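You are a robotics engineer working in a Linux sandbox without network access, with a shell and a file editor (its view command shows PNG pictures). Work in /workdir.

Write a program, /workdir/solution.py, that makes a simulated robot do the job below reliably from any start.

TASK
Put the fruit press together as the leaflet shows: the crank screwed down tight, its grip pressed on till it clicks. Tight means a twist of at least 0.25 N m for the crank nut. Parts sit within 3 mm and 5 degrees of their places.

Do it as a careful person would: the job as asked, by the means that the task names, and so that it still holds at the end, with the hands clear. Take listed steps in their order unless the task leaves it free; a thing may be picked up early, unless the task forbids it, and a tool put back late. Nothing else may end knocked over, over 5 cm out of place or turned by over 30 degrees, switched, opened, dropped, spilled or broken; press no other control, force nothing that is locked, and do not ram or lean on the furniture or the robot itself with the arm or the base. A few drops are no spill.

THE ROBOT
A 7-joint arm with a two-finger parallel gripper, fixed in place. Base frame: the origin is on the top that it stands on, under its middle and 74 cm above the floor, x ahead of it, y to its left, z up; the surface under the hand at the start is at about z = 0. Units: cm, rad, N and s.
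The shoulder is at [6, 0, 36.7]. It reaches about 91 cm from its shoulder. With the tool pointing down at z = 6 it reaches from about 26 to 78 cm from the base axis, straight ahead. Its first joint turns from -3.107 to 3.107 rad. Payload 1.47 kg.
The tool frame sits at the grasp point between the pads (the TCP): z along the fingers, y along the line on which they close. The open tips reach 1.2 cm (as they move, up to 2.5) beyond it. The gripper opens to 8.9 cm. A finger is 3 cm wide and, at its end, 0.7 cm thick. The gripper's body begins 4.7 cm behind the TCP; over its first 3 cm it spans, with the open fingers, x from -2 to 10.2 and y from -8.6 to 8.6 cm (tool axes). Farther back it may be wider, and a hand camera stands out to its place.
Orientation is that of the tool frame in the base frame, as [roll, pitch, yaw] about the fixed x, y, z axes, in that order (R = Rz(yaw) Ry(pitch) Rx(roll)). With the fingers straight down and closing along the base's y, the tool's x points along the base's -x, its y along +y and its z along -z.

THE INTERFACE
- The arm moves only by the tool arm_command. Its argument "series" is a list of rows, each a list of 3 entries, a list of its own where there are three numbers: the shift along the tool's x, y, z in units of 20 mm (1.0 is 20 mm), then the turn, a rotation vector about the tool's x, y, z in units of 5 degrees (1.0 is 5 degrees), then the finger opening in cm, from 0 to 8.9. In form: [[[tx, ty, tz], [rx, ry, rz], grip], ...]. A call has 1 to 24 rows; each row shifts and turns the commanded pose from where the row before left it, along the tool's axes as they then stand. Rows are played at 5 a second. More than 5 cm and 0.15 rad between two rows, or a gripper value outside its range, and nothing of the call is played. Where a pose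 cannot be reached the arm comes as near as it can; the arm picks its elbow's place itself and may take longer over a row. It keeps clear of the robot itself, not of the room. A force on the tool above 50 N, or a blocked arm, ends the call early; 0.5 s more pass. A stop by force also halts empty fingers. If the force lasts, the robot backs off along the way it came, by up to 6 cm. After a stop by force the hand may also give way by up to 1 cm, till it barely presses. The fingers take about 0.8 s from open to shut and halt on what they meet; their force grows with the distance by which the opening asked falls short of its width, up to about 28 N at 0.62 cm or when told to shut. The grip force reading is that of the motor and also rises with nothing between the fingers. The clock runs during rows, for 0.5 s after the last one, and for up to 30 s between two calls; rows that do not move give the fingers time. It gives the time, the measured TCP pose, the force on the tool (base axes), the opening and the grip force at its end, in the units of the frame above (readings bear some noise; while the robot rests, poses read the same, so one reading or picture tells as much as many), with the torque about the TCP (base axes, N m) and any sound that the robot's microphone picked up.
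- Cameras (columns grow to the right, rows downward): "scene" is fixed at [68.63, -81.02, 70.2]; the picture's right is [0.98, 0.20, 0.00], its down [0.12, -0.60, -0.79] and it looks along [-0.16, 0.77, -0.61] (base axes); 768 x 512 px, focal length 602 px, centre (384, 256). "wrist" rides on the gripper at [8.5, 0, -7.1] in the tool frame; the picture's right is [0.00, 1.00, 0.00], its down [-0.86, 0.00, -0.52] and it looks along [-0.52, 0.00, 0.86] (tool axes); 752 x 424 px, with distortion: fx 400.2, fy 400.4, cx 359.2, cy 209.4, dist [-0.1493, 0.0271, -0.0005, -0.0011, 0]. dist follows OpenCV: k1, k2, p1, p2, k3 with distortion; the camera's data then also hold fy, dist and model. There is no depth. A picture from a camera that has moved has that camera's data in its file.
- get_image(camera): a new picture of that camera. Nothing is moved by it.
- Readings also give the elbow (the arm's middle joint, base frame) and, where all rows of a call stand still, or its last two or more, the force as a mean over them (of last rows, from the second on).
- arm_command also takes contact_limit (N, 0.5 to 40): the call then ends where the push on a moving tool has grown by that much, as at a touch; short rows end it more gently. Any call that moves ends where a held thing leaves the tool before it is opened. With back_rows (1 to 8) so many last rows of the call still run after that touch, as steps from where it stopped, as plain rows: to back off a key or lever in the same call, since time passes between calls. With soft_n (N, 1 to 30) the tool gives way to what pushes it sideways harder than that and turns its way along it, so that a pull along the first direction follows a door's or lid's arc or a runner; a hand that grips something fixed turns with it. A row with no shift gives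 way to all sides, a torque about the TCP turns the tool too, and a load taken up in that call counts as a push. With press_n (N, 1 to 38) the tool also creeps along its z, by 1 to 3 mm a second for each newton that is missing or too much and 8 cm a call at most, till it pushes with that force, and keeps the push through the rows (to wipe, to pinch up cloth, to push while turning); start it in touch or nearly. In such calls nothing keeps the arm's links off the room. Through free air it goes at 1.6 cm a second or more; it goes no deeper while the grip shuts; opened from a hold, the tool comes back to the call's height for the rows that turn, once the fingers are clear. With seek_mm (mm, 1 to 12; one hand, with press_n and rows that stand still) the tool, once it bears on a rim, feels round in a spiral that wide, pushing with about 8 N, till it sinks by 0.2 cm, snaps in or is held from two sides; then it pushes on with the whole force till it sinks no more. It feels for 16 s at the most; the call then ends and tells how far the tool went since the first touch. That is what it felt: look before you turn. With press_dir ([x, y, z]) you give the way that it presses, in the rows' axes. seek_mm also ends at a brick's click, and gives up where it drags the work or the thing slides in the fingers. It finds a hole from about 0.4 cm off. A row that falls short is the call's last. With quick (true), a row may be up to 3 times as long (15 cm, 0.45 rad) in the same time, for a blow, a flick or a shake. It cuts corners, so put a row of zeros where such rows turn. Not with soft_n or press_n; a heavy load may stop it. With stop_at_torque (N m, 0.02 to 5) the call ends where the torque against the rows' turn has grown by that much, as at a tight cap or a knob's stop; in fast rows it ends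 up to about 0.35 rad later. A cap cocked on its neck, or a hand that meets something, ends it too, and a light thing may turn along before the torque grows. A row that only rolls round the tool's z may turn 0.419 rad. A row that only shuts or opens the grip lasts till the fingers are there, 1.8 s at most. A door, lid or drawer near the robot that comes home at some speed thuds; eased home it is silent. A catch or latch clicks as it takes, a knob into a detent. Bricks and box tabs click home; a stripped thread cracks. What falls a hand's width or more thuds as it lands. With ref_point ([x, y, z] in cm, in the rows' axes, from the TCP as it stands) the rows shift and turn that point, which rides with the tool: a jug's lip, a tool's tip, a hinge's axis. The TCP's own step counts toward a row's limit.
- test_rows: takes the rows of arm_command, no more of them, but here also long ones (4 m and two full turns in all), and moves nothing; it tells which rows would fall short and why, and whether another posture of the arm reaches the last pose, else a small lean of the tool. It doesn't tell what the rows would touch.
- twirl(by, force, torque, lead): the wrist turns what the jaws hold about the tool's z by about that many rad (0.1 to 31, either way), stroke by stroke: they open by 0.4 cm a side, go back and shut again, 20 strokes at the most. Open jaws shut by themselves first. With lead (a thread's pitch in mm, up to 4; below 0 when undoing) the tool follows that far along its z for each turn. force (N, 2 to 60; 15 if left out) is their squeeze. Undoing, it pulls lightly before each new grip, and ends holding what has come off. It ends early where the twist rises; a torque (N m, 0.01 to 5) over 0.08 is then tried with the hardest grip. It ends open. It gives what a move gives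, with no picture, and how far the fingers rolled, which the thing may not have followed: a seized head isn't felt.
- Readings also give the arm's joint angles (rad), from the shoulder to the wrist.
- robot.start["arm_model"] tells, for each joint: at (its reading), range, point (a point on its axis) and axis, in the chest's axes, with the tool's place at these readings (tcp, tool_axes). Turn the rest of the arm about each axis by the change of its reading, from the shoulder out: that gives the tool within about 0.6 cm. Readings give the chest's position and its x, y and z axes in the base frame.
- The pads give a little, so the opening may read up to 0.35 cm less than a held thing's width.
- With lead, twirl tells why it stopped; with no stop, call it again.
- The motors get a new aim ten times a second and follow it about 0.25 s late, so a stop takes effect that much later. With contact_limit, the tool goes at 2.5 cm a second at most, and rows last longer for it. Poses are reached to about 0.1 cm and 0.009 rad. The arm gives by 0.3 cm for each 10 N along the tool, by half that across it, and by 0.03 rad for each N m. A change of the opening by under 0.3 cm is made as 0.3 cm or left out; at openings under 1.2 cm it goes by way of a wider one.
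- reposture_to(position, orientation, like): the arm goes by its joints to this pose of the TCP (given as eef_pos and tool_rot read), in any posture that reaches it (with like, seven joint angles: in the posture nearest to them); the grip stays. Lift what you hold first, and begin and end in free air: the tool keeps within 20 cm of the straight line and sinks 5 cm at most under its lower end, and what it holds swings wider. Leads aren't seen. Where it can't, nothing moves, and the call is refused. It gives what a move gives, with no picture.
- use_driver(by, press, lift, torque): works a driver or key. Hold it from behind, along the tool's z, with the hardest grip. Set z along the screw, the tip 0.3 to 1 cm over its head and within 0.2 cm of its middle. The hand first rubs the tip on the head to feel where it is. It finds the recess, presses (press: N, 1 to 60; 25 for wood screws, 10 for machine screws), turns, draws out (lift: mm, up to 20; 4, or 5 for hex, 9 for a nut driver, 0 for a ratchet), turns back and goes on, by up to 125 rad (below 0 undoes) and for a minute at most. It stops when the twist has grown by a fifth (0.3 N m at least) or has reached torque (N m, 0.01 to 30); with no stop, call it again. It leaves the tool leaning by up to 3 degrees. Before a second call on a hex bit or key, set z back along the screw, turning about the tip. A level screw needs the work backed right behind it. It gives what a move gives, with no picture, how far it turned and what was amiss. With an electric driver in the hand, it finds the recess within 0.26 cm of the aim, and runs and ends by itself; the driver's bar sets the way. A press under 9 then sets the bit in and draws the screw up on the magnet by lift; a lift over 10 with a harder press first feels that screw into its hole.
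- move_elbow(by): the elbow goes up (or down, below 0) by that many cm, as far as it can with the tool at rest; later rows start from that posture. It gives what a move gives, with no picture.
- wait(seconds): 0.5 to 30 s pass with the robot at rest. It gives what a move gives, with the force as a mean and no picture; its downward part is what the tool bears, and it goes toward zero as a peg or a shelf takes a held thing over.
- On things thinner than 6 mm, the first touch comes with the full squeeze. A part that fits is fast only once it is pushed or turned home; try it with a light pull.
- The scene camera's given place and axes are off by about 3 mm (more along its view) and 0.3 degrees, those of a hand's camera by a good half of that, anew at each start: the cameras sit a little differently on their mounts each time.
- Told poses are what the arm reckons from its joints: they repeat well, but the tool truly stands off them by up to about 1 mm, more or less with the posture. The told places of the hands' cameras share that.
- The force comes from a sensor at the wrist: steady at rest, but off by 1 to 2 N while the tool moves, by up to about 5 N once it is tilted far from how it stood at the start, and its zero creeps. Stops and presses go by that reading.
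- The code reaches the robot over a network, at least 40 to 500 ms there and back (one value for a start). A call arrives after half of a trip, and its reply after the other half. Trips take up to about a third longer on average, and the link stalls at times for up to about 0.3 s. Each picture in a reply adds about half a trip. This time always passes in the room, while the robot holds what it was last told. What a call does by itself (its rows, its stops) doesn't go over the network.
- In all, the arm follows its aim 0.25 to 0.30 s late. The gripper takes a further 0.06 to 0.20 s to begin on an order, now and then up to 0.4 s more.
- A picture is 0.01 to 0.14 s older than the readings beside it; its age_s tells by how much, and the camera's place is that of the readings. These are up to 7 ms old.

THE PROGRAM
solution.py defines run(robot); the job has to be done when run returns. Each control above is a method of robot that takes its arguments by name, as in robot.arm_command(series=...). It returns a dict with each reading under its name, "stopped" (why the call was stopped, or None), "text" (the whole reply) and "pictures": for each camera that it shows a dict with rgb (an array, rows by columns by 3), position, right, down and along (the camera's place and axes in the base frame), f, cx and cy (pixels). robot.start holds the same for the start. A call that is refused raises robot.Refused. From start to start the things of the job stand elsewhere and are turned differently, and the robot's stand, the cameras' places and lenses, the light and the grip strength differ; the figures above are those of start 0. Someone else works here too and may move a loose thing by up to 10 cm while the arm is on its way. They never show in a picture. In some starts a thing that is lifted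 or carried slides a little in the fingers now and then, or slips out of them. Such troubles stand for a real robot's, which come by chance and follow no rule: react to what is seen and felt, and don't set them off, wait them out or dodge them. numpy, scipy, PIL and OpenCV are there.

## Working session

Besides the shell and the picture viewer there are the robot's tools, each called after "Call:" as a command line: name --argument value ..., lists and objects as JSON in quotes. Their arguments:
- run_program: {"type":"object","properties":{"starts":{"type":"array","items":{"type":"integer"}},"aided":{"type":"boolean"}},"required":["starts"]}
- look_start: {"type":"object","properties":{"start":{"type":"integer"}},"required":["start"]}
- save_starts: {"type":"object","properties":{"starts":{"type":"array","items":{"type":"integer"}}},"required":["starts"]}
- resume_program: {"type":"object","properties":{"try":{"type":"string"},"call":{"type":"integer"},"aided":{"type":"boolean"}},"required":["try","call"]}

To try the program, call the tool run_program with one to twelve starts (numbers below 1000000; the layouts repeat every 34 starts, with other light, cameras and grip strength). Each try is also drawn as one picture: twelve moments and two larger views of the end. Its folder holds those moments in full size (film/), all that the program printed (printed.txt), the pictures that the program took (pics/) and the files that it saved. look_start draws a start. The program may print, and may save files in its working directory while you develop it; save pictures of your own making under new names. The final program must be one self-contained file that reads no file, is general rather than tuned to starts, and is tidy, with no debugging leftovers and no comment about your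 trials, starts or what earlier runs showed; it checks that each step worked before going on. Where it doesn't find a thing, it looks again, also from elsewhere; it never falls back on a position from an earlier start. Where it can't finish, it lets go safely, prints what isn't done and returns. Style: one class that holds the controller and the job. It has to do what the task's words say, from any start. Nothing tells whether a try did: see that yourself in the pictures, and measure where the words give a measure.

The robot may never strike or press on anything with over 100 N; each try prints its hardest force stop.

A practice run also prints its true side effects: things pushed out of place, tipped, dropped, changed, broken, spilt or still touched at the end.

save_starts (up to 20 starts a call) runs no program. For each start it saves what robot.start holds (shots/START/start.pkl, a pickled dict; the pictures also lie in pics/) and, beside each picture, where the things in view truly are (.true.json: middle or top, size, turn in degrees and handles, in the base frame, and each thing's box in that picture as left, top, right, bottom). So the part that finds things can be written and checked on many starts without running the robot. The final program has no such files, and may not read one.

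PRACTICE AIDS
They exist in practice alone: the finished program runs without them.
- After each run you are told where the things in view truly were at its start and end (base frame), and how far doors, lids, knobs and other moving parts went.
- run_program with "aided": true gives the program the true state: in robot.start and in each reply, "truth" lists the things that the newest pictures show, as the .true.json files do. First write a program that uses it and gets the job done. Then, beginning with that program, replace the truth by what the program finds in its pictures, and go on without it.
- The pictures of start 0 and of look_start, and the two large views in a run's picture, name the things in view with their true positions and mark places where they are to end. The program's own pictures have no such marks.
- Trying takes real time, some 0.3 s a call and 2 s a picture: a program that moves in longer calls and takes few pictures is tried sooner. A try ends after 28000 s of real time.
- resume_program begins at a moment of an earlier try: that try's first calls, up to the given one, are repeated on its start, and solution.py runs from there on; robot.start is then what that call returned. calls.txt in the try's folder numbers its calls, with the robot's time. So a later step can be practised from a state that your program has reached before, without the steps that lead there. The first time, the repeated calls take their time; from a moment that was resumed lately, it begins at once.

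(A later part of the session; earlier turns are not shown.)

```bash
cd /workdir && cat src/00*.py src/10*.py src/20*.py src/30*.py src/33*.py src/35*.py 2>/dev/null
```

```text
"""Puts the fruit press together: eight staves, ring, plunger, spacer, washer, crank nut and grip.

Every part is found by fitting its shape to pictures, is measured again in the fingers, is put on under
force control and is then looked at in its place. Lengths are in cm, poses are 4 x 4 matrices.
"""
from types import SimpleNamespace as Record

import cv2
import numpy as np
from scipy.optimize import least_squares
from scipy.spatial import ConvexHull
from scipy.spatial.transform import Rotation

# ---------------------------------------------------------------------------------------------- geometry

X, Y, Z = np.eye(3)
DEG = np.pi / 180


def norm(v):
    return np.sqrt((v * v).sum(-1))


def unit(v):
    v = np.asarray(v, float)
    return v / (norm(v)[..., None] + 1e-12)


def spin(angle, axis):
    """Rotations by an angle, or an array of angles, about the axis with the given index."""
    angle = np.asarray(angle, float)
    i, j = (axis + 1) % 3, (axis + 2) % 3
    rot = np.zeros(angle.shape + (3, 3))
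    rot[..., axis, axis] = 1
    rot[..., i, i] = rot[..., j, j] = np.cos(angle)
    rot[..., j, i] = np.sin(angle)
    rot[..., i, j] = -np.sin(angle)
    return rot


def from_vector(vector):
    return Rotation.from_rotvec(vector).as_matrix()


def to_vector(rot):
    return Rotation.from_matrix(rot).as_rotvec()


def swing(a, b):
    """The least rotation that takes direction a to direction b."""
    axis = np.cross(a, b)
    return from_vector(unit(axis) * np.arctan2(norm(axis), np.dot(a, b)))


def pose(place=(0, 0, 0), rot=np.eye(3)):
    place, rot = np.asarray(place, float), np.asarray(rot, float)
    out = np.zeros(np.broadcast_shapes(place.shape[:-1], rot.shape[:-2]) + (4, 4))
    out[..., :3, :3], out[..., :3, 3], out[..., 3, 3] = rot, place, 1
    return out


def turned(angle, axis=2):
    return pose(rot=spin(angle, axis))


def inverse(frame):
    rot = np.swapaxes(frame[..., :3, :3], -1, -2)
    return pose(-(rot @ frame[..., :3, 3:])[..., 0], rot)


def apply(frame, points):
    """Points (n, 3) as seen from outside a frame, or from outside each frame of a stack."""
    return points @ np.swapaxes(frame[..., :3, :3], -1, -2) + frame[..., None, :3, 3]


def shifted(frame, shift):
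    out = np.array(frame)
    out[..., :3, 3] += shift
    return out


def nudged(frame, step):
    """A frame shifted by step[:3] and turned about its origin by step[3:], both in the outer axes."""
    return pose(frame[..., :3, 3] + step[..., :3], from_vector(step[..., 3:]) @ frame[..., :3, :3])


def difference(frame, origin):
    """The step that nudges origin to frame."""
    return np.concatenate([frame[:3, 3] - origin[:3, 3], to_vector(frame[:3, :3] @ origin[:3, :3].T)])


def between(start, goal, step, turn):
    """Evenly spaced frames from after the start up to the goal."""
    way = difference(goal, start)
    count = int(max(norm(way[:3]) / step, norm(way[3:]) / turn)) + 1
    return [nudged(start, way * (k + 1) / count) for k in range(count)]


def angle_between(a, b):
    return float(np.arccos(np.clip(np.dot(unit(a), unit(b)), -1, 1)))


def ramp(values, zero, one):
    return np.clip((values - zero) / (one - zero), 0, 1)


def heading(angle):
    angle = np.asarray(angle, float)
    return np.stack([np.cos(angle), np.sin(angle), 0 * angle], -1)


def grid(*axes):
    return np.stack(np.meshgrid(*axes, indexing="ij"), -1).reshape(-1, len(axes)).astype(float)


def spaced(low, high, gap):
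    return np.linspace(low, high, max(2, int(np.ceil((high - low) / gap - 1e-9)) + 1))


# ------------------------------------------------------------------------------------------- arm and hand

SHOULDER = np.array([6.0, 0.0, 36.7])
UPPER_ARM = np.array([5.25, 0.0, 29.3])
FOREARM = np.array([-7.75, 0.0, 34.25])
WRIST = np.array([-7.6, 0.0, 9.7])
HAND_LENGTH = 14.98
JOINT_LOW = np.array([-3.054, -2.024, -3.054, -0.052, -3.054, -1.658, -3.054])
JOINT_HIGH = np.array([3.054, 2.059, 3.054, 3.159, 3.054, 3.106, 3.054])
JOINT_AXES = (2, 1, 2, 1, 2, 1, 2)
WIDE_OPEN = 8.9

# Balls that cover the links: the joint that carries each, its centre from that joint, and its radius.
LINK_BALLS = [(2, (0, 0, 12), 7.0), (2, (0, 0, 20), 6.5), (2, (5.25, 0, 29.3), 8.0),
              (3, (-7.75, 0, 4), 6.5), (3, (-7.75, 0, 12), 5.5), (3, (-7.75, 0, 19), 5.0),
              (4, (0, 0, -10), 5.0), (4, (0, -3, -5), 4.8), (4, (0, -3.5, 0), 4.8), (4, (0, 1, 0), 4.8),
              (5, (-4, 0, 0), 4.8), (5, (-7.6, 0, -2.5), 4.8), (5, (-7.6, 0, 2.5), 4.6), (5, (-7.6, 0, 7), 4.6)]
LINK_RADII = np.array([ball[2] for ball in LINK_BALLS])


def joint_frames(joints):
    """The axes of each link, the point on each joint's axis and the tool's pose, for one posture or many."""
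    joints = np.asarray(joints, float)
    rots = [spin(joints[..., 0], 2)]
    for k in range(1, 7):
        rots.append(rots[-1] @ spin(joints[..., k], JOINT_AXES[k]))
    shoulder = SHOULDER + 0 * joints[..., :3]
    elbow = shoulder + rots[2] @ UPPER_ARM
    wrist = elbow + rots[3] @ FOREARM
    flange = wrist + rots[5] @ WRIST
    tool = pose(flange + rots[6][..., 2] * HAND_LENGTH, rots[6] * [-1, -1, 1])
    return rots, [shoulder, shoulder, shoulder, elbow, wrist, wrist, flange], tool


def tool_pose(joints):
    return joint_frames(joints)[2]


def link_balls(joints):
    rots, places, _ = joint_frames(joints)
    return np.stack([places[k] + rots[k] @ np.array(centre, float) for k, centre, _ in LINK_BALLS], -2)


def joint_room(joints):
    return np.minimum(joints - JOINT_LOW, JOINT_HIGH - joints).min(-1)


def postures(tool, count=90):
    """All postures that reach a tool pose, for evenly spaced angles of the last joint."""
    last = np.linspace(JOINT_LOW[6], JOINT_HIGH[6], count)
    hand = tool[:3, :3] @ spin(-last - np.pi, 2)
    reach = tool[:3, 3] - tool[:3, 2] * HAND_LENGTH - hand @ WRIST - SHOULDER
    upper, fore = norm(UPPER_ARM), norm(FOREARM)
    cosine = (norm(reach) ** 2 - upper ** 2 - fore ** 2) / (2 * upper * fore)
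    keep = np.abs(cosine) < 0.9995
    last, hand, line = last[keep], hand[keep], unit(reach[keep])
    bend = np.arccos(cosine[keep]) + np.arctan2(UPPER_ARM[0], UPPER_ARM[2]) - np.arctan2(FOREARM[0], FOREARM[2])
    elbow = spin(bend, 1)
    chord = unit(UPPER_ARM + elbow @ FOREARM)
    local = np.stack([np.cross(Y, chord), Y + 0 * chord, chord], 1)
    slant = (local @ elbow[:, :, 2:])[..., 0]
    along = (hand[:, :, 1] * line).sum(1)
    across = hand[:, :, 1] - line * along[:, None]
    swivel = -slant[:, 2] * along / (slant[:, 0] * norm(across) + 1e-12)
    out = []
    for side in (1, -1):
        sine = side * np.sqrt(np.clip(1 - swivel ** 2, 0, 1))
        x = unit(across) * swivel[:, None] + np.cross(line, unit(across)) * sine[:, None]
        arm = np.stack([x, np.cross(line, x), line], 2) @ local
        rest = np.swapaxes(arm @ elbow, 1, 2) @ hand
        roll, pitch = np.arctan2(-rest[:, 0, 1], rest[:, 1, 1]), np.arctan2(-rest[:, 2, 0], rest[:, 2, 2])
        pitch = np.where(pitch < -2.4, pitch + 2 * np.pi, pitch)
        for s in (1, -1):
            out.append(np.stack([np.arctan2(s * arm[:, 1, 2], s * arm[:, 0, 2]),
                                 s * np.arccos(np.clip(arm[:, 2, 2], -1, 1)),
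                                 np.arctan2(s * arm[:, 2, 1], -s * arm[:, 2, 0]),
                                 bend, roll, pitch, last], 1)[np.abs(swivel) < 1])
    out = np.concatenate(out)
    return out[joint_room(out) > 0.1]


def unhandiness(tools):
    """A guess at how hard tool poses are for the arm: it likes the fingers down, or outward when far."""
    outward = (tools[..., :3, 3] - SHOULDER) * [1, 1, 0]
    lean = np.interp(norm(outward), (10, 25, 55, 80), (-0.3, 0, 0.1, 0.9))
    easiest = unit(outward) * np.sin(lean)[..., None] - Z * np.cos(lean)[..., None]
    inward = np.maximum(-(tools[..., :3, 2] * unit(outward)).sum(-1), 0)
    return (3 * (1 - (tools[..., :3, 2] * easiest).sum(-1)) + inward * ramp(norm(outward), 30, 60)
            + 0.3 * np.maximum(-(tools[..., :3, 0] * unit(outward)).sum(-1), 0) ** 2)


def follow(joints, goal):
    """The postures by which the arm takes the tool straight to a pose, or None if it can't."""
    start = tool_pose(joints)
    way = difference(goal, start)
    count = int(max(norm(way[:3]) / 2, norm(way[3:]) / 0.12)) + 1
    path = [np.array(joints, float)]
    for share in np.arange(1, count + 1) / count:
        aim, joints = nudged(start, way * share), path[-1]
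        for _ in range(12):
            rots, places, tool = joint_frames(joints)
            error = difference(aim, tool) * [1, 1, 1, 20, 20, 20]
            if norm(error) < 0.03:
                break
            axes = np.array([rot[:, k] for rot, k in zip(rots, JOINT_AXES)])
            jacobian = np.hstack([np.cross(axes, tool[:3, 3] - places), 20 * axes]).T
            joints = joints + jacobian.T @ np.linalg.solve(jacobian @ jacobian.T + 0.05 * np.eye(6), error)
        else:
            return None
        if joint_room(joints) < 0.03 or np.abs(joints - path[-1]).max() > 0.6:
            return None
        path.append(joints)


def awkwardness(joints):
    """A cost that favours a high elbow, an untwisted arm and joints far from their ends."""
    elbow = joint_frames(joints)[1][3]
    room = np.minimum(joints - JOINT_LOW, JOINT_HIGH - joints)
    return (0.4 * joints[..., 2] ** 2 + 0.12 * joints[..., 4] ** 2 + 0.03 * (66 - elbow[..., 2])
            + 8 * (np.maximum(0.55 - room, 0) ** 2).sum(-1) + 6 * np.maximum(0.75 - joints[..., 3], 0)
            + np.maximum(np.abs(joints[..., 0]) - 1.7, 0))


def tip_reach(opening):
    """How far the fingertips stand beyond the tool's centre; they swing on links."""
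    return np.sqrt(5.5 ** 2 - (opening / 2 - 0.9) ** 2) - 3.0


def balls(centres, radius):
    return np.column_stack([centres, np.broadcast_to(radius, len(centres))])


def both_sides(cloud):
    return np.vstack([cloud, cloud * np.array([1, -1, 1, 1])[:cloud.shape[1]]])


def finger_balls(opening, gap=0.5):
    half, tip = opening / 2, tip_reach(opening)
    pad = grid(spaced(-1.4, 1.4, gap), [half + 0.1, half + 0.58], spaced(tip - 3.9, tip - 0.1, gap))
    back = grid(spaced(-0.8, 0.8, gap), [half + 1.2], spaced(tip - 3.9, tip - 1.0, gap))
    return both_sides(balls(np.vstack([pad, back]), 0.1))


def body_balls(opening, gap=1.2):
    """Balls over the finger links, the gripper's body and the camera."""
    joint = np.array([0, opening / 2 + 1.15, tip_reach(opening) - 4.55])
    knuckle = [0, np.interp(opening, (0, 3.3, 6, 8.9), (4.5, 6.1, 7.3, 8.1)),
               np.interp(opening, (0, 3.3, 6, 8.9), (-4.4, -5.0, -5.8, -7.0))]
    outer = np.vstack([np.linspace(joint, joint + [0, 1.6, -1.75], 4), np.linspace(joint + [0, 1.6, -1.75], knuckle, 4),
                       np.linspace(knuckle, [0, 4, -8.5], 4)])
    inner = np.vstack([np.linspace(joint, [0, 2, -7], 5)[:3] + side * X for side in (-0.7, 0.7)])
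    shell = grid(spaced(-1, 1, gap / 2), spaced(-1, 1, gap / 4), spaced(-15, -5.6, gap))
    shell = shell[(np.abs(shell[:, :2]).max(1) > 0.99) | (shell[:, 2] > -5.7)]
    shell[:, 0] *= np.interp(shell[:, 2], (-15, -5.6), (2.8, 1.8))
    shell[:, 1] *= 4.0
    return np.vstack([both_sides(balls(np.vstack([outer, inner]), 0.75)), balls(shell, 0.9),
                      balls(grid([-4.8], [-0.9, 0.9], [-11.2, -10, -8.9]), 1.0),
                      balls(np.array([[9.3, -0.5, -8.4], [9.3, 0.5, -8.4]]), 1.8),
                      balls(np.linspace([4, 0, -11.8], [7.6, 0, -9.4], 4), 1.0), balls(grid([0], [-4.8, 4.8], [-16.4]), 1.3)])


def hand_balls(opening):
    return np.vstack([finger_balls(opening), body_balls(opening)])


def rough_hand_balls(opening):
    """A few large balls around the whole hand, for moves through free air."""
    half, tip = opening / 2, tip_reach(opening)
    fingers = balls(grid([-0.8, 0.8], [half + 0.5], tip - np.array([0.7, 2.3, 4.0])), 1.1)
    links = np.array([[0, half + 2.6, tip - 6.2, 1.5], [0, np.interp(opening, (0, 8.9), (4.3, 7.6)), tip - 7.7, 1.7]])
    body = balls(grid([0], [2.6], [-7.6, -10.5, -14]), np.array([3.4, 3.7, 4.0]))
    return np.vstack([both_sides(np.vstack([fingers, links, body])),
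                      [[-4, 0, -10, 2.8], [9.3, 0, -8.4, 2.2], [5.5, 0, -10.8, 2.0]]])


def finger_solids(opening):
    """Convex solids over the fingers and their links, for what they hide from the hand's camera."""
    half, tip = opening / 2, tip_reach(opening)
    pad = np.vstack([grid((-1.55, 1.55), (half, half + 0.8), (tip - 4.1, tip + 0.03)),
                     grid((-1, 1), [half + 1.45], (tip - 4.1, tip - 0.8))])
    link = grid((-1.5, 1.5), (half + 0.2, half + 3.5), (tip - 7.5, tip - 3.8))
    return [solid(corners * [1, side, 1]) for corners in (pad, link) for side in (1, -1)]


def block(xs, ys, zs):
    """An obstacle that is a box."""
    low, high = np.array([xs, ys, zs], float).T
    return Record(frame=pose((low + high) / 2), size=(high - low) / 2, bore=None)


def drum(radius, zs, bore=0.0, centre=(0, 0)):
    """An obstacle that is an upright cylinder or tube."""
    return Record(frame=pose((*centre, (zs[0] + zs[1]) / 2)), size=np.array([radius, radius, (zs[1] - zs[0]) / 2]),
                  bore=bore)


def placed(obstacles, frame):
    return [Record(frame=frame @ o.frame, size=o.size, bore=o.bore) for o in obstacles]


def swollen(obstacles, margin):
    return [Record(frame=o.frame, size=o.size + margin, bore=o.bore and o.bore - margin) for o in obstacles]


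def distances(points, obstacles, far=6.0):
    """The distance from each point to the nearest obstacle, up to far; it is below zero inside one."""
    flat = points.reshape(-1, 3)
    out = np.full(len(flat), far)
    low, high = flat.min(0) - far, flat.max(0) + far
    for o in obstacles:
        centre, extent = o.frame[:3, 3], np.abs(o.frame[:3, :3]) @ o.size
        if (centre - extent > high).any() or (centre + extent < low).any():
            continue
        x, y, z = np.abs(o.frame[:3, :3].T @ (flat - centre).T)
        if o.bore is None:
            a, b = x - o.size[0], y - o.size[1]
        else:
            radius = np.hypot(x, y)
            a, b = radius - o.size[0], (o.bore or -far) - radius
        c = z - o.size[2]
        outside = np.sqrt(np.maximum(a, 0) ** 2 + np.maximum(b, 0) ** 2 + np.maximum(c, 0) ** 2)
        out = np.minimum(out, outside + np.minimum(np.maximum(np.maximum(a, b), c), 0))
    return out.reshape(points.shape[:-1])


def clearance(cloud, frames, obstacles, far=6.0):
    """The least gap between a cloud of balls, carried by each of the frames, and the obstacles."""
    return (distances(apply(frames, cloud[:, :3]), obstacles, far + cloud[:, 3].max()) - cloud[:, 3]).min(-1)


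TABLE = [block((-200, 200), (-200, 200), (-50, 0))]
STAND = [block((-15, 13.4), (-13.4, 22), (6.8, 10)), drum(12.0, (0, 7)), drum(3.2, (10, 120), centre=(-11.5, 17)),
         drum(6.4, (10, 12), centre=SHOULDER[:2]), drum(5.4, (10, 42), centre=SHOULDER[:2])]
< truncated lines 354-402 >
...sed line on a face; they are seen whenever that face is."""
    return [(a, b, normal, normal, True) for a, b in zip(corners, np.roll(corners, -1, 0))]


def circle(radius, height, normal=Z, sides=24):
    return outline(lathe([(radius, height)], sides), normal)


def rectangle(frame, length, width, normal=Z):
    corners = np.array([[-1, -1, 0], [1, -1, 0], [1, 1, 0], [-1, 1, 0]]) * [length / 2, width / 2, 0]
    return outline(apply(frame, corners), normal)


def shape(bodies, lines=(), gap=0.3):
    """Sample points on the edges of a union of convex solids, and on further lines."""
    solids = [solid(corners) for corners in bodies]
    rows = []
    for owner, edges in [(s, s.edges) for s in solids] + [(None, lines)]:
        others = [s for s in solids if owner is not None and s is not owner]
        for a, b, n1, n2, crease in edges:
            count = max(1, int(round(norm(b - a) / gap)))
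            for point in a + (b - a) * (np.arange(count)[:, None] + 0.5) / count:
                if all((s.planes[:, :3] @ point + s.planes[:, 3]).max() > 0.02 for s in others):
                    rows.append(np.concatenate([point, unit(b - a), n1, n2, [crease, norm(b - a) / count]]))
    rows = np.array(rows)
    return Record(solids=solids, points=rows[:, :3], tangents=rows[:, 3:6], n1=rows[:, 6:9], n2=rows[:, 9:12],
                  crease=rows[:, 12] > 0, length=rows[:, 13])


def joined(pieces):
    """One shape from several; each comes with the solids that hide things and with its frame."""
    turn = {name: np.vstack([getattr(model, name) @ frame[:3, :3].T for model, _, frame in pieces])
            for name in ("tangents", "n1", "n2")}
    keep = {name: np.concatenate([getattr(model, name) for model, _, _ in pieces]) for name in ("crease", "length")}
    return Record(points=np.vstack([apply(frame, model.points) for model, _, frame in pieces]), **turn, **keep,
                  solids=[solid(apply(frame, body.corners)) for _, solids, frame in pieces for body in solids])


def spread_out(points, count):
    """The indices of some points that lie as far from each other as they can."""
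    chosen, gaps = [], norm(points - points.mean(0))
    for k in range(min(count, len(points))):
        chosen.append(gaps.argmax())
        reach = norm(points - points[chosen[-1]])
        gaps = np.minimum(gaps, reach) if k else reach
    return np.array(chosen)


# ---------------------------------------------------------------------------------------- the workplace
# The board's frame has its origin on the table under the spindle, x along the board and y away from the spout.

BOARD_TOP, RACK_TOP, PAN_FLOOR, SLOT_TOP, SPINDLE_TOP = 1.4, 3.18, 4.8, 6.42, 20.8
RING_SEAT, SPACER_SEAT, WASHER_SEAT, NUT_SEAT = 13.92, 16.0, 19.0, 19.8
SLOT_RADIUS = 5.48
RACK_ROWS = (4.0, 13.48)


def slot_lines(length, width, height):
    """The edges of a band with eight slots."""
    centres = [turned(k * np.pi / 4) @ pose((0, SLOT_RADIUS, height)) for k in range(8)]
    return sum((rectangle(centre, length, width) for centre in centres), circle(4.54, height, sides=48))


RACK_BOXES = [((-38.58, -15.18), (y - 1.48, y + 1.48), (BOARD_TOP, RACK_TOP)) for y in RACK_ROWS]
RACK_SLOTS = pose(grid(-26.88 + 6.17 * (np.arange(4) - 1.5), RACK_ROWS, [RACK_TOP]))
PAN_SLOTS = turned((np.arange(8) - 2) * np.pi / 4) @ pose((0, SLOT_RADIUS, SLOT_TOP))
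REST_BOX = ((23.5, 24.7), (9.1, 12.1), (BOARD_TOP, 2.85))
BOARD_BOX = ((-42, 42), (-13.5, 18.5), (0, BOARD_TOP))
BOARD = shape([grid(*sides) for sides in [BOARD_BOX, REST_BOX] + RACK_BOXES], gap=0.6)
PAN = shape([lathe([(0.6, 5), (0.6, SPINDLE_TOP - 0.35), (0.5, SPINDLE_TOP)])],
            slot_lines(2.48, 1.08, SLOT_TOP) + circle(6.87, SLOT_TOP, sides=48)
            + circle(9.15, SLOT_TOP + 0.16, sides=96) + circle(9.75, SLOT_TOP + 0.16, sides=96), gap=0.37)
PAN_SOLIDS = [solid(lathe([(8.5, 2.8), (9.7, 4.0), (9.7, SLOT_TOP - 0.05)], 24)), solid(lathe([(0.6, 5), (0.6, 20.7)], 12))]
BOARD_BULK = [block(*BOARD_BOX)] + [block(*(np.array(sides) + np.outer((0.12, 0.12, 0), (-1, 1))))
                                    for sides in [REST_BOX] + RACK_BOXES]
PAN_BULK = [drum(9.8, (BOARD_TOP, 6.65), 9.1), drum(6.87, (BOARD_TOP, SLOT_TOP), 4.54), drum(9.8, (BOARD_TOP, PAN_FLOOR)),
            drum(0.6, (4, SPINDLE_TOP)), block((-0.8, 0.8), (-12.6, -9), (BOARD_TOP, 5))]
SURROUNDINGS = [block((-150, 150), (39, 60), (0, 28)), block((-150, -62), (12, 60), (0, 75)),
                block((62, 150), (12, 60), (0, 75)), block((-150, -84), (-150, 60), (0, 120))]

# The leaflet's frame has its origin in the middle of its lower edge; it leans back on a prop.
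LEAFLET_LEAN = 26.2 * DEG
LEAFLET_SHEET = turned(-LEAFLET_LEAN, 0)
LEAFLET = shape([], rectangle(LEAFLET_SHEET @ pose((0, 0, 14.75), spin(np.pi / 2, 0)), 42, 29.5, -LEAFLET_SHEET[:3, 1]), 0.8)
LEAFLET_SOLIDS = [solid(np.vstack([grid((-21, 21), (0, 19), [0]), grid((-21, 21), [13], [26.4])]))]
LEAFLET_BULK = (placed([block((-21.3, 21.3), (-0.2, 1), (0, 29.8))], LEAFLET_SHEET)
                + [block((-21.3, 21.3), (3, 20), (0, 6)), block((-21.3, 21.3), (7, 20), (0, 14)),
                   block((-21.3, 21.3), (11, 20), (0, 22))])
STAND_SOLIDS = [solid(grid((-15, 13.4), (-13.4, 22), (7, 10))), solid(lathe([(6, 10), (6, 42)], 12, (*SHOULDER[:2], 0)))]


# ------------------------------------------------------------------------------------------------- parts
# A stave has its origin in its middle, x along its width and z along its length. The other parts have theirs in
# the middle of the face that goes down on the press, with z up; the nut's x points to its pin.


def euler_grid(yaws, pitches, rolls):
    """Rotations about z, then the new x, then the new z, for all combinations of angles in degrees."""
    yaw, pitch, roll = (grid(yaws, pitches, rolls) * DEG).T
    return spin(yaw, 2) @ spin(pitch, 0) @ spin(roll, 2)


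def axis_grid(tilts, rolls=(0,)):
    """Rotations that tilt a round part by the given angles, in all directions."""
    rings = [euler_grid(np.arange(0, 360, 360 / max(1, round(24 * np.sin(tilt * DEG)))), [tilt], rolls) for tilt in tilts]
    return np.concatenate(rings)


PAD_CORNER, PAD_TIP, PAD_MIDDLE = (1.5, 0), (0, 0), (0, 1.5)


def pinch(point, pad, down, along, tilt, width, cost):
    """Two grasps, half a turn apart. The fingers point down, the hand leans along by the tilt (degrees), and
    the point lies between the pads at the given place on them (sideways, back from the tip)."""
    cosine, sine = np.cos(tilt * DEG), np.sin(tilt * DEG)
    approach, sideways = down * cosine - along * sine, down * sine + along * cosine
    place = point - pad[0] * sideways + (pad[1] - tip_reach(width)) * approach
    return [(pose(place, np.column_stack([x, np.cross(approach, x), approach])), width, cost) for x in (sideways, -sideways)]


def stave_grasps():
    """By the edges from over a face, by the faces from over an end, and by the faces from over an edge."""
    out = []
    for tilt, depth, at in grid((0, 15, 30, 40, 50), (1.1, 0.38, 0.12), (3.1, 1.6, 0, -1.5)):
        cost = np.interp(depth, (0.12, 0.38, 1.1), (1.5, 0.3, 0)) + 0.1 * (3 - at) + max(tilt - 30, 0) / 30
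        out += pinch(depth * Y + at * Z, PAD_CORNER, Y, Z, tilt, 3.3, cost)
    for tilt in (15, 30, 40, 50):
        out += pinch(0.38 * Y + 4.05 * Z, PAD_CORNER, Y, Z, tilt, 2.4, 2.5 + max(tilt - 30, 0) / 30)
    for side, tilt, depth in grid((1, -1), (0, 12, 20, 28, 36, 45, 55), (2.7, 2.0)):
        out += pinch((5.25 - depth) * Z, PAD_TIP, -Z, side * X, tilt, 1.0, tilt / 60 + (2.7 - depth))
    for tilt, depth, at in grid((0, 30, 45), (1.4, 0.6), (3.5, 1.5)):
        out += pinch(depth * X + at * Z, PAD_CORNER, X, Z, tilt, 1.0, 2.4 - depth)
    return out


def ring_grasps():
    """By the band. On the press the hand has to lean, so that its links pass the spindle."""
    out = []
    for angle, side, tilt, height in grid((0, np.pi / 8), (1, -1), (0, 14, 18), (0.12, 0.35)):
        along, sine = side * heading(angle + np.pi / 2), np.sin(tilt * DEG)
        out += pinch(5.58 * heading(angle) - 0.85 * sine * along + (height + 1.5 * sine) * Z, PAD_TIP, -Z, along, tilt,
                     2.58, tilt / 8 + 4 * height)
    return out


def ring_pieces():
    sector = np.vstack([radius * heading([-0.27, 0, 0.27]) + z * Z for radius in (4.8, 6.8) for z in (0.03, 1.17)])
    return [solid(corners) for corners in apply(around(12), sector)]


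def round_grasps(width, upright, lying=()):
    """Grasps across a round part: (height, place on the pad, tilt, cost) for one that stands, with tilts over
    90 degrees for one that is upside down, and (height, depth, tilt, cost) for one that lies."""
    out = []
    for height, pad, tilt, cost in upright:
        down, tilt = (-Z, tilt) if tilt < 90 else (Z, 180 - tilt)
        beyond = min(1.5, 0.2 / np.tan(max(tilt, 1) * DEG)) if pad == PAD_CORNER else 0
        out += pinch(height * Z + beyond * X, pad, down, X, tilt, width, cost)
    for height, depth, tilt, cost in lying:
        out += pinch(height * Z - depth * X, PAD_CORNER, -X, Z if tilt >= 0 else -Z, abs(tilt), width, cost)
    return out


def nut_grasps():
    """By the bar from either side, and by the hub from either end."""
    out = []
    for a, b, tilt, depth in grid((1, -1), (1, -1), (0, 12, 24, 36), (0.9, 0.5)):
        slant = (depth - 1.5 * np.sin(tilt * DEG)) * np.tan(tilt * DEG)
        out += pinch(np.array([3.62 - b * slant, a * (depth - 0.9 * np.sin(tilt * DEG)), 1.905]), PAD_TIP, a * Y, b * X, tilt,
                     1.05, tilt / 30 + 2 * (0.9 - depth))
    for b, tilt in grid((1, -1), (0, 20, 40)):
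        out += pinch((0.2 + 1.5 * np.sin(tilt * DEG)) * Z, PAD_TIP, -Z, b * X, tilt, 3.0, tilt / 30)
        out += pinch((2.3 - 1.5 * np.sin(tilt * DEG)) * Z, PAD_TIP, Z, b * X, tilt, 3.0, tilt / 30)
    return out


def around(count):
    return turned(np.arange(count) * 2 * np.pi / count)


def either_way_up(height):
    return np.concatenate([around(24), around(24) @ pose(height * Z, spin(np.pi, 0))])


def describe(colour, model, bulk, rests, grasps, likenesses, stances, count=1, screens=None):
    """A kind of part: its shape for pictures, its bulk for clearances, the ways it may lie, its grasps, the turns
    that leave it as it is, and the ways to set it down for a new grasp."""
    low, high = model.points.min(0), model.points.max(0)
    inside = grid(*[spaced(a, b, 0.2) for a, b in zip(low, high)])
    depth = -distances(inside, bulk)
    core = inside[depth > min(0.38, 0.7 * depth.max())]
    core = np.vstack([core[norm(core - core.mean(0)).argmin()], core[spread_out(core, 19)]])
    grasps = [(frame, width, cost) for frame, width, cost in grasps
              if clearance(np.vstack([body_balls(width), finger_balls(width + 0.8)]), frame, bulk) > 0.1]
    frames, widths, costs = map(np.array, zip(*grasps))
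    return Record(colour=colour, shape=model, bulk=bulk, rests=rests, grasps=frames, widths=widths, costs=costs,
                  likenesses=likenesses, stances=stances, count=count, screens=screens or model.solids, core=core,
                  middle=(low + high) / 2, skin=model.points[spread_out(model.points, 90)], reach=norm(high - low) / 2)


TENON, STAVE_BODY = 1.5, 7.5
PIN = np.array([6.15, 0, 0])
CRANK_BAR = ((-3.35, 7.12), (-0.63, 0.63), (1.38, 2.43))
UPRIGHT = pose()
PARTS = {
    "ring": describe(
        "red", shape([lathe([(6.87, 0), (6.87, 1.2)], 64)], slot_lines(2.56, 1.16, 1.2), 0.37),
        [drum(6.87, (0, 1.2), 4.54)], axis_grid((0, 8, 16, 26), (0, 15, 30)), ring_grasps(), around(8), [UPRIGHT],
        screens=ring_pieces()),
    "plunger": describe(
        "oak", shape([lathe([(4.35, 0), (4.35, 1.2)], 48), lathe([(1.6, 1.1), (1.6, 11.2)])], circle(0.68, 11.2), 0.37),
        [drum(4.35, (0, 1.2)), drum(1.6, (0, 11.2))], axis_grid((0, 10, 20, 60, 75, 90, 105, 180)),
        round_grasps(3.2, [(h, PAD_MIDDLE, t, t / 90 + h - 9.3) for h in (9.3, 10.2) for t in (0, 20, 35, 50, 65)],
                     [(9.3, 1.4, t, 1.5) for t in (20, 45)]), around(24), [UPRIGHT]),
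    "spacer": describe(
        "brown", shape([bevelled_disc(2.38, 3, 0.1)], circle(0.68, 3) + circle(0.68, 0, -Z)),
        [drum(2.4, (0, 3))], axis_grid((0, 15, 30, 90)),
        round_grasps(4.8, [(h, PAD_CORNER, t, t / 60 + h / 2) for h in (0.4, 1.3) for t in (0, 15, 30, 45, 55)],
                     [(1.5, 1.7, t, 0.5) for t in (25, 45)]), either_way_up(3), [UPRIGHT]),
    "nut": describe(
        "iron", shape([lathe([(1.5, 0), (1.5, 2.52)]), bevelled_box(CRANK_BAR, 0.14), lathe([(0.36, 2.3), (0.36, 4.48)], 24, PIN)],
                      circle(0.62, 2.52) + circle(0.62, 0, -Z), 0.25),
        [drum(1.5, (0, 2.52)), block(*CRANK_BAR), drum(0.36, (2.4, 4.48), centre=PIN[:2])],
        np.concatenate([euler_grid(range(0, 360, 10), [90], (-20, -6, 8, 172, 186, 200)),
                        euler_grid(range(0, 360, 10), (0, 45, 135, 180), (0, 180))]),
        nut_grasps(), around(1), [pose(1.48 * Z, spin(side * np.pi / 2, 0) @ spin(-side * 0.1, 2)) for side in (1, -1)]),
    "washer": describe(
        "brass", shape([bevelled_disc(1.7, 0.8, 0.07)], circle(0.73, 0.8) + circle(0.73, 0, -Z), 0.2),
        [drum(1.7, (0, 0.8), 0.68)], axis_grid((0, 20, 40, 65, 90)),
        round_grasps(3.4, [(h, PAD_CORNER, t, t / 30 + 3 * h) for h in (0.12, 0.3) for t in (0, 10, 20, 32, 45)],
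                     [(0.4, 1.2, t, 0.5) for t in (25, 45)]), either_way_up(0.8), [UPRIGHT]),
    "grip": describe(
        "brown", shape([lathe([(0.89, 0), (0.89, 2.23)]), lathe([(0.89, 2.13), (1.3, 2.7), (1.28, 3.8), (1.05, 4.12), (0.75, 4.2)])],
                       circle(0.4, 0, -Z), 0.2),
        [drum(0.89, (0, 2.7)), drum(1.3, (2.4, 4.2))], axis_grid((0, 55, 81, 105, 180)),
        round_grasps(2.6, [(2.2, PAD_CORNER, t, 0.0) for t in (0, 15)] + [(4.0, PAD_CORNER, t, 0.5) for t in (120, 135, 150)],
                     [(3.25, 1.05, t, 0.3 + abs(t - 50) / 40) for t in (-20, 0, 20, 35, 50, 62)]),
        around(24), [UPRIGHT, pose(0.88 * Z, spin(81.5 * DEG, 0))]),
    "stave": describe(
        "oak", shape([grid((-1.65, 1.65), (-0.5, 0.5), (-3.75, 3.75)),
                      np.vstack([grid((-1.2, 1.2), (-0.5, 0.5), (-4.85, 4.85)), grid((-1, 1), (-0.3, 0.3), (-5.25, 5.25))])]),
        [block((-1.65, 1.65), (-0.5, 0.5), (-3.75, 3.75)), block((-1.2, 1.2), (-0.5, 0.5), (-5.25, 5.25))],
        np.concatenate([euler_grid(range(0, 180, 10), (66, 78, 90, 102, 114), (-25, 0, 25)),
                        euler_grid(range(0, 180, 10), [90], (-55, 55, 90)), euler_grid(range(0, 180, 15), [0], [0]),
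                        euler_grid(range(0, 360, 15), (25, 48), [0])]),
        stave_grasps(), np.array([UPRIGHT] + [turned(np.pi, axis) for axis in range(3)]),
        [pose(0.5 * Z, spin(np.pi / 2, 0))], 8),
}


def stave_seats(slots):
    """The frames of a stave that stands in any of the slots."""
    return (slots[:, None] @ pose(STAVE_BODY / 2 * Z) @ PARTS["stave"].likenesses).reshape(-1, 4, 4)
```

```bash
cd /workdir && cat src/60*.py src/62*.py src/63*.py
```

```text
# ------------------------------------------------------------------------------------------------ the job

ABOVE_PARTS = [block((-200, 200), (-200, 200), (-50, 13))]
ABOVE_ALL = [block((-200, 200), (-200, 200), (-50, 24))]
AIR = 2.5
ARM_MARGIN = 1.0
STAND_OFF = 5.0
STARTING_TURN = 0.5
CRANK_OPENING, CRANK_PLAY = 3.6, 0.6
TIGHT = 0.42


class PressBuilder:
    """Moves the arm, looks through the cameras and builds the press."""

    def __init__(self, robot):
        self.robot = robot
        self.note(robot.start)
        self.aim, self.opening = self.tool, WIDE_OPEN
        self.mount = inverse(self.tool) @ make_view(robot.start["pictures"]["wrist"]).frame
        self.corrections = {"wrist": np.eye(4), "scene": np.eye(4)}
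        self.whites = {}
        self.random = np.random.default_rng(0)
        self.board = self.pan = self.leaflet = self.held = None
        self.room = ABOVE_ALL + STAND
        self.loose, self.built, self.last_seen = [], [], {}

    # Moving

    def note(self, reply):
        self.tool = pose(reply["eef_pos"], Rotation.from_euler("xyz", reply["tool_rot"]).as_matrix())
        self.joints = np.array(reply["joint angles"], float)
        self.force, self.moment = np.array(reply["wrist_force"], float), np.array(reply["moment"], float)
        self.width, self.stopped, self.reply = reply["gripper_width"], reply.get("stopped") or "", reply["text"]
        if self.stopped and "left the tool" in self.stopped:
            self.lose_held()

    def lose_held(self):
        if self.held is not None:
            self.last_seen[self.held.kind] = np.append(self.tool[:2, 3], 2)
        self.held = None

    def play(self, goals, **options):
        """Takes the tool through closely spaced poses. Tells whether it got to the last without a stop."""
        for first in range(0, len(goals), 24):
            rows = []
            for goal in goals[first:first + 24]:
                step, self.aim = inverse(self.aim) @ goal, goal
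                rows.append([(step[:3, 3] / 2).tolist(), (to_vector(step[:3, :3]) / DEG / 5).tolist(), float(self.opening)])
            self.note(self.robot.arm_command(series=rows, **options))
            ended = bool(self.stopped) or "out of reach" in self.reply
            if ended or "press_n" in options or norm(self.tool[:3, 3] - self.aim[:3, 3]) > 0.3 + 0.035 * norm(self.force):
                self.aim = self.tool
            if ended:
                return False
        return True

    def line(self, goal, step=2.0, turn=0.1, **options):
        """Goes straight to a pose; in shorter steps where the folded arm halts by itself."""
        for share in (1, 0.4, 0.2):
            arrived = self.play(between(self.aim, goal, share * step, share * turn), **options)
            if "robot's body" not in self.stopped:
                break
        return arrived

    def shift(self, vector, step=2.0, **options):
        return self.line(shifted(self.aim, vector), step, **options)

    def roll(self, angle, step, **options):
        return self.play(self.aim @ turned(np.linspace(0, angle, int(abs(angle) / step) + 2)[1:]), **options)

    def rest(self, rows=3, **options):
        return self.play([self.aim] * rows, **options)

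    def downward(self, force):
        """The options for pressing straight down."""
        return {"press_n": force, "press_dir": (-self.aim[2, :3]).tolist()}

    def fingers(self, opening):
        self.opening = float(np.clip(opening, 0, WIDE_OPEN))
        self.rest(1)

    def obstacles(self, without=None):
        return (self.room + bulk_of(thing for thing in self.built if thing is not without)
                + swollen(bulk_of(thing for thing in self.loose if thing is not without), 0.12))

    def airspace(self):
        """What a move through free air has to stay away from."""
        press = [] if self.pan is None else placed([drum(6.0, (0, SPINDLE_TOP))], self.pan)
        return self.room + ABOVE_PARTS + press + bulk_of(self.built + self.loose)

    def cloud(self):
        """Balls around the hand and what it holds."""
        if self.held is None:
            return rough_hand_balls(self.opening)
        return np.vstack([rough_hand_balls(self.width), balls(apply(self.held.in_hand, PARTS[self.held.kind].skin), 0.2)])

    def leeway(self, joints, cloud, obstacles):
        """How much room the arm and the hand have in each posture. A held thing is kept over the table."""
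        tools = tool_pose(joints)
        gaps = np.minimum(arm_clearance(joints, cloud, obstacles), clearance(cloud, tools, obstacles))
        return gaps if self.held is None else np.minimum(gaps, (inverse(self.board) @ tools)[..., 1, 3] + 28)

    def choose_postures(self, tool, cloud, obstacles, margin):
        """The postures for a tool pose that keep the arm clear, with their costs, the best first."""
        joints = postures(tool)
        if not len(joints):
            return joints, np.zeros(0)
        gaps = arm_clearance(joints, cloud, obstacles)
        costs = awkwardness(joints) + 0.15 * np.maximum(5 - gaps, 0) + 0.12 * norm(joints - self.joints)
        order = [k for k in np.argsort(costs) if gaps[k] > margin]
        return joints[order], costs[order]

    def find_route(self, goal):
        """Postures between which the joints can move evenly from here to the goal, or None."""
        cloud, obstacles, start = self.cloud(), self.airspace(), self.joints
        slack = np.minimum(self.leeway(np.array([start, goal]), cloud, obstacles) - 0.3, AIR)

        def free(a, b):
            path = np.linspace(a, b, int(np.abs(b - a).max() / 0.07) + 3)
            needed = np.minimum(slack[0] + 2 * norm(path - start), slack[1] + 2 * norm(path - goal))
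            return all((self.leeway(path[k::3], cloud, obstacles) > np.minimum(needed[k::3], AIR)).all() for k in range(3))

        if free(start, goal):
            return [goal]
        for spread in (0.3, 0.7):
            vias = start + self.random.uniform(0, 1, (200, 1)) * (goal - start) + self.random.normal(0, spread, (200, 7))
            vias = vias[(joint_room(vias) > 0.15) & (vias[:, 3] > 0.4)]
            vias = vias[self.leeway(vias, cloud, obstacles) > AIR + 1.5]
            firsts, lasts = [], []
            for via in vias[np.argsort(norm(vias - start) + norm(vias - goal))][:40]:
                ahead, behind = free(start, via), free(via, goal)
                if ahead and behind:
                    return [via, goal]
                firsts, lasts = firsts + [via] * ahead, lasts + [via] * behind
            pairs = sorted(((a, b) for a in firsts for b in lasts),
                           key=lambda pair: norm(np.diff([start, *pair, goal], axis=0)).sum())
            for a, b in pairs[:40]:
                if free(a, b):
                    return [a, b, goal]
        return None

    def headroom(self, tool, cloud):
        """How far the tool has to rise from a pose to be in free air."""
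        rises = np.arange(0, 36, 1.0)
        gaps = clearance(cloud, shifted(tool + 0 * rises[:, None, None], rises[:, None] * Z), self.airspace())
        return rises[(gaps > min(AIR, gaps.max()) - 0.2).argmax()]

    def get_clear(self):
        """Takes the hand up into free air. Where something is over it, it steps back or aside first."""
        cloud, hand, obstacles = self.cloud(), hand_balls(self.width), self.obstacles()
        ways = (-self.tool[:3, 2], unit((self.tool[:3, 3] - SHOULDER) * [1, 1, 0]), self.tool[:3, 0], -self.tool[:3, 0])
        steps = [0 * Z] + [length * way for length in (2, 5) for way in ways]
        for _ in range(4):
            if self.board is None or self.headroom(self.aim, cloud) == 0:
                return True
            asides = [shifted(self.aim, step) for step in steps]
            tops = [shifted(aside, self.headroom(aside, cloud) * Z) for aside in asides]
            gaps = np.array([clearance(hand, np.concatenate([np.linspace(self.aim, a, 5), np.linspace(a, top, 24)]),
                                       obstacles, 2.0).min() for a, top in zip(asides, tops)])
            k = (gaps > min(gaps.max() - 0.05, 0.3)).argmax()
            care = {"contact_limit": 12} if gaps[k] < 1.5 else {}
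            if not steps.pop(k).any() or self.line(asides[k], 1.0, **care):
                self.line(tops[k], 3.0, **care)
        return self.headroom(self.aim, cloud) == 0

    def reposture(self, joints, tool):
        """Goes to a nearby posture and its tool pose: by the joints or, if that is refused, by the same way in rows."""
        try:
            self.note(self.robot.reposture_to(position=tool[:3, 3].tolist(), like=joints.tolist(),
                                              orientation=Rotation.from_matrix(tool[:3, :3]).as_euler("xyz").tolist()))
        except self.robot.Refused:
            way = [self.aim, *tool_pose(np.linspace(self.joints, joints, 7)[1:-1]), tool]
            return self.play(sum((between(a, b, 3.0, 0.12) for a, b in zip(way, way[1:])), []))
        self.aim = self.tool if self.stopped else tool
        return not self.stopped

    def travel(self, goal, tool):
        """Goes through free air to a posture and its tool pose."""
        self.get_clear()
        route = self.find_route(goal)
        for stop in route or []:
            for joints in np.linspace(self.joints, stop, int(np.abs(stop - self.joints).max() / 1.0) + 2)[1:]:
                if not self.reposture(joints, tool if np.allclose(joints, goal) else tool_pose(joints)):
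                    return False
        return route is not None

    def go(self, tool):
        """Goes to a tool pose in free air, in any good posture."""
        cloud, obstacles = self.cloud(), self.airspace()
        if clearance(cloud, tool, obstacles) < AIR:
            return False
        joints, _ = self.choose_postures(tool, cloud, obstacles, AIR)
        return len(joints) > 0 and self.travel(joints[0], tool)

    # Looking

    def snap(self, camera="wrist"):
        return self.develop(camera, self.robot.get_image(camera=camera)["pictures"][camera])

    def develop(self, camera, picture):
        view = make_view(picture)
        view.tool = view.frame @ inverse(self.mount) if camera == "wrist" else self.tool
        view.camera, view.told = camera, view.frame
        view.hand = (finger_solids(max(self.width - 0.4, 0)), view.tool)
        return self.update(view)

    def update(self, view):
        """Brings a view in line with what is known about its camera and about the room."""
        view.frame = view.told @ self.corrections[view.camera]
        view.white, view.maps = self.whites.get(view.camera, view.white), {}
        view.screens = [view.hand, (STAND_SOLIDS, np.eye(4))]
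        view.screens += [] if self.board is None else [(PAN_SOLIDS, self.pan), (BOARD.solids[1:], self.board)]
        view.screens += [] if self.leaflet is None else [(LEAFLET_SOLIDS, self.leaflet)]
        return view

    def viewpoints(self, target, distance):
        """Tool poses from which the hand's camera sees a point, its lines of sight, and how unhandy each is."""
        azimuth, elevation, roll = (grid(np.arange(0, 360, 30), (84, 70, 58, 45, 32), np.arange(-135, 181, 45)) * DEG).T
        along = heading(azimuth) * np.cos(elevation)[:, None] - Z * np.sin(elevation)[:, None]
        down = heading(azimuth) * np.sin(elevation)[:, None] + Z * np.cos(elevation)[:, None]
        rots = np.stack([np.cross(down, along), down, along], 2) @ spin(roll, 2) @ spin(-0.08, 0)
        tools = pose(target - distance * along, rots) @ inverse(self.mount)
        rays = target - along[:, None] * np.linspace(3, distance, 16)[:, None]
        blocked = distances(rays, self.room[1:]).min(1) < 0.5
        costs = (unhandiness(tools) + 0.15 * norm(tools[:, :3, 0] - self.tool[:3, 0])
                 + 1.5 * np.maximum(50 * DEG - elevation, 0) + 4 * blocked)
        keep = clearance(self.cloud(), tools, self.airspace()) > AIR
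        return tools[keep], along[keep], costs[keep]

    def look(self, target, distance, count=1, earlier=()):
        """Pictures of a point from sides that differ from each other and from those of earlier pictures."""
        views = []
        options = [self.viewpoints(target, distance + farther) for farther in (0, 7, 15)]
        tools, along, costs = (np.concatenate(column) for column in zip(*options))
        costs += 0.06 * (norm((tools @ self.mount)[:, :3, 3] - target) - distance)
        for _ in range(count):
            sights = [unit(target - view.frame[:3, 3]) for view in [*earlier, *views]]
            alike = sum(2.5 * np.exp(-(norm(along - sight) / 0.6) ** 2) for sight in sights)
            for k in np.argsort(costs + alike)[:150]:
                costs[k] = np.inf
                if self.go(tools[k]):
                    views.append(self.snap())
                    break
        return views

    def on_board(self, x, y, z=0.0):
        return apply(self.board, np.array([[x, y, z]], float))[0]

    def on_press(self, height):
        return self.pan[:3, 3] + height * Z

    def furnish(self):
        self.room = TABLE + STAND + placed(BOARD_BULK + SURROUNDINGS, self.board) + placed(PAN_BULK, self.pan)
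        if self.leaflet is None:
            self.room += placed([block((-60, 60), (18, 40), (0, 27))], self.board)
        else:
            self.room += placed(LEAFLET_BULK, self.leaflet)

    def find_workplace(self):
        """Finds the board, the pan and the leaflet, and measures how the cameras really sit."""
        views = [self.develop(camera, picture) for camera, picture in self.robot.start["pictures"].items()]
        self.shift((max(44 - self.tool[2, 3], 0)) * Z)
        pan, first = find_pan(views), self.joints
        for turn in (0.6, -0.6, 1.2, -1.2):
            joints = first + turn * np.eye(7)[0]
            if pan is None and self.travel(joints, tool_pose(joints)):
                views = [self.snap("scene"), self.snap()]
                pan = find_pan(views)
        if pan is None:
            return False
        for _ in range(3):
            views += self.look(pan, 48, 1, views) + [self.snap("scene")]
            self.board, found = find_board(pan, views)
            self.pan = self.board
            if found > 0.7:
                break
        else:
            return False
        self.furnish()
        return self.measure_pan(views) and self.measure_leaflet(views)

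    def measure_pan(self, views):
        close = self.look(self.on_board(0, 0, 7), 26, 5)
        for view in close:
            view.screens = [view.hand]
        fits = [(view.told, *fit_pan(self.board, view)) for view in close]
        fits = [(camera, pan) for camera, pan, found in fits if found > 0.75]
        if len(fits) < 3:
            return False
        self.board, self.corrections["wrist"] = calibrate(self.board, *np.swapaxes(fits, 0, 1))
        self.pan = self.board
        spots = apply(self.board, grid(spaced(-41, 41, 1), spaced(-12, 17, 1), [BOARD_TOP]))
        spots = spots[norm(spots - self.board[:3, 3]) > 13]
        for camera in self.corrections:
            self.whites[camera] = board_colour(spots, [view for view in views + close if view.camera == camera])
        self.furnish()
        return True

    def measure_leaflet(self, views):
        views = [self.update(view) for view in views]
        for attempt in range(4):
            leaflet, found = find_leaflet(self.board, views)
            if attempt and found > 0.7:
                self.leaflet = leaflet
                self.furnish()
                break
            views += self.look(apply(leaflet, np.array([[0, 4, 10]]))[0], 45, 1, views[-attempt:] if attempt else [])
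        return True

    # Keeping track of the parts

    def missing(self, kind):
        return PARTS[kind].count - sum(thing.kind == kind for thing in self.loose + self.built + [self.held] if thing)

    def remeasure(self, thing, views, windows=(6, 4, 3, 2, 2, 1.5), hold=stiffness(0.5, 0.15)):
        """Fits a known thing to new pictures. Gives its frame and, per picture, how much is in sight and found."""
        part = PARTS[thing.kind]
        screens = screens_of(other for other in self.loose + self.built if other is not thing)
        prior = (thing.frame, about(hold, middle(thing) - thing.frame[:3, 3]))
        frame = fit(part.shape, thing.frame, views, part.colour, windows, prior, screens)
        return frame, support(part.shape, frame, views, part.colour, screens).T

    def take_stock(self, centre, radius, views):
        """Measures the loose things near a point anew, forgets those that are gone and looks for missing ones."""
        for thing in [thing for thing in self.loose if norm(middle(thing) - centre) < radius]:
            frame, (share, found) = self.remeasure(thing, views)
            if share.sum() > 0.8:
                thing.frame, thing.quality = frame, share @ found / (share.sum() + 0.1)
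                if thing.quality < 0.55:
                    self.forget(thing)
        low, high = np.append(centre[:2] - radius, 0.2), np.append(centre[:2] + radius, min(centre[2] + 15, 28))
        for kind in PARTS:
            if self.missing(kind) > 0:
                self.loose += detect(kind, views, low, high, self.room + swollen(STAND, 1.0), self.loose + self.built,
                                     self.missing(kind), self.random)

    def forget(self, thing):
        self.loose = [other for other in self.loose if other is not thing]
        self.built = [other for other in self.built if other is not thing]
        self.last_seen[thing.kind] = middle(thing)

    def inspect(self, centre, radius, distance, count):
        views = self.look(centre, distance, count)
        if len(views) > 1:
            self.take_stock(centre, radius, views)

    def survey(self):
        self.inspect(self.on_board(28, 2, 2), 27, 38, 3)
        self.inspect(self.on_board(-26, 4, 2), 29, 38, 4)

    def search(self, kind):
        """Looks over the table, from where a kind of part was last seen outward, till one more turns up."""
        known = sum(thing.kind == kind for thing in self.loose)
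        start = self.last_seen.get(kind, self.on_board(-28 if kind in ("stave", "washer", "grip") else 28, 4, 2))
        centres = apply(self.board, grid(np.arange(-54, 55, 18), (-26, -8, 10, 28), [2]))
        centres = centres[(distances(centres + 6 * Z, self.room[1:]) > 0) & (norm((centres - SHOULDER)[:, :2]) < 88)]
        for centre in [start, *centres[np.argsort(norm(centres - start))]]:
            self.inspect(centre, 17, 31, 3)
            if sum(thing.kind == kind for thing in self.loose) > known:
                return True
        return False

    # Keeping track of the press, which stands loose on the board

    def press_shape(self):
        return joined([(PAN, PAN.solids, np.eye(4))]
                      + [(PARTS[thing.kind].shape, PARTS[thing.kind].screens, inverse(self.pan) @ thing.frame)
                         for thing in self.built])

    def fit_press(self, model, frame, views, hold):
        """Fits the press to pictures. Gives its frame, how much of it is in sight and the share of that found."""
        for view in views:
            view.screens = [view.hand] + screens_of(self.loose)
            view.screens += [(PARTS[self.held.kind].screens, view.tool @ self.held.in_hand)] if self.held else []
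        frame = fit(model, frame, views, None, (10, 8, 6, 4, 3, 2, 2), (frame, hold))
        share, found = support(model, frame, views, slack=2.5).T
        return frame, share.sum(), share @ found / (share.sum() + 1e-6)

    def press_offset(self, view):
        """By how much the press stands off its known place as the hand sees it now; None if it isn't there."""
        frame, share, found = self.fit_press(self.press_shape(), self.pan, [view], stiffness(0.15, 0.002))
        offset = frame[:3, 3] - self.pan[:3, 3]
        if share > 0.15 and (found < 0.35 or norm(offset) > 0.5):
            return None
        return offset * (share > 0.08 and found > 0.5)

    def find_press(self):
        """Measures anew where the press stands."""
        views, model = self.look(self.on_press(8), 34, 3), self.press_shape()
        frames = nudged(self.pan, grid(spaced(-11, 11, 0.6), spaced(-11, 11, 0.6), [0], [0], [0], spaced(-0.3, 0.3, 0.1)))
        frames = [self.pan, *frames[np.argsort(-edge_merit(model, frames, views, None, 0.4))[:4]]]
        hold = stiffness(np.array([1, 1, 0.001]), np.array([1e-4, 1e-4, 0.1]))
        frame, _, found = max((self.fit_press(model, frame, views, hold) for frame in frames), key=lambda result: result[2])
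        if found > 0.45:
            for thing in self.built + [thing for thing in self.loose if norm((middle(thing) - self.pan[:3, 3])[:2]) < 9]:
                thing.frame = frame @ inverse(self.pan) @ thing.frame
            self.pan = frame
            self.furnish()
```

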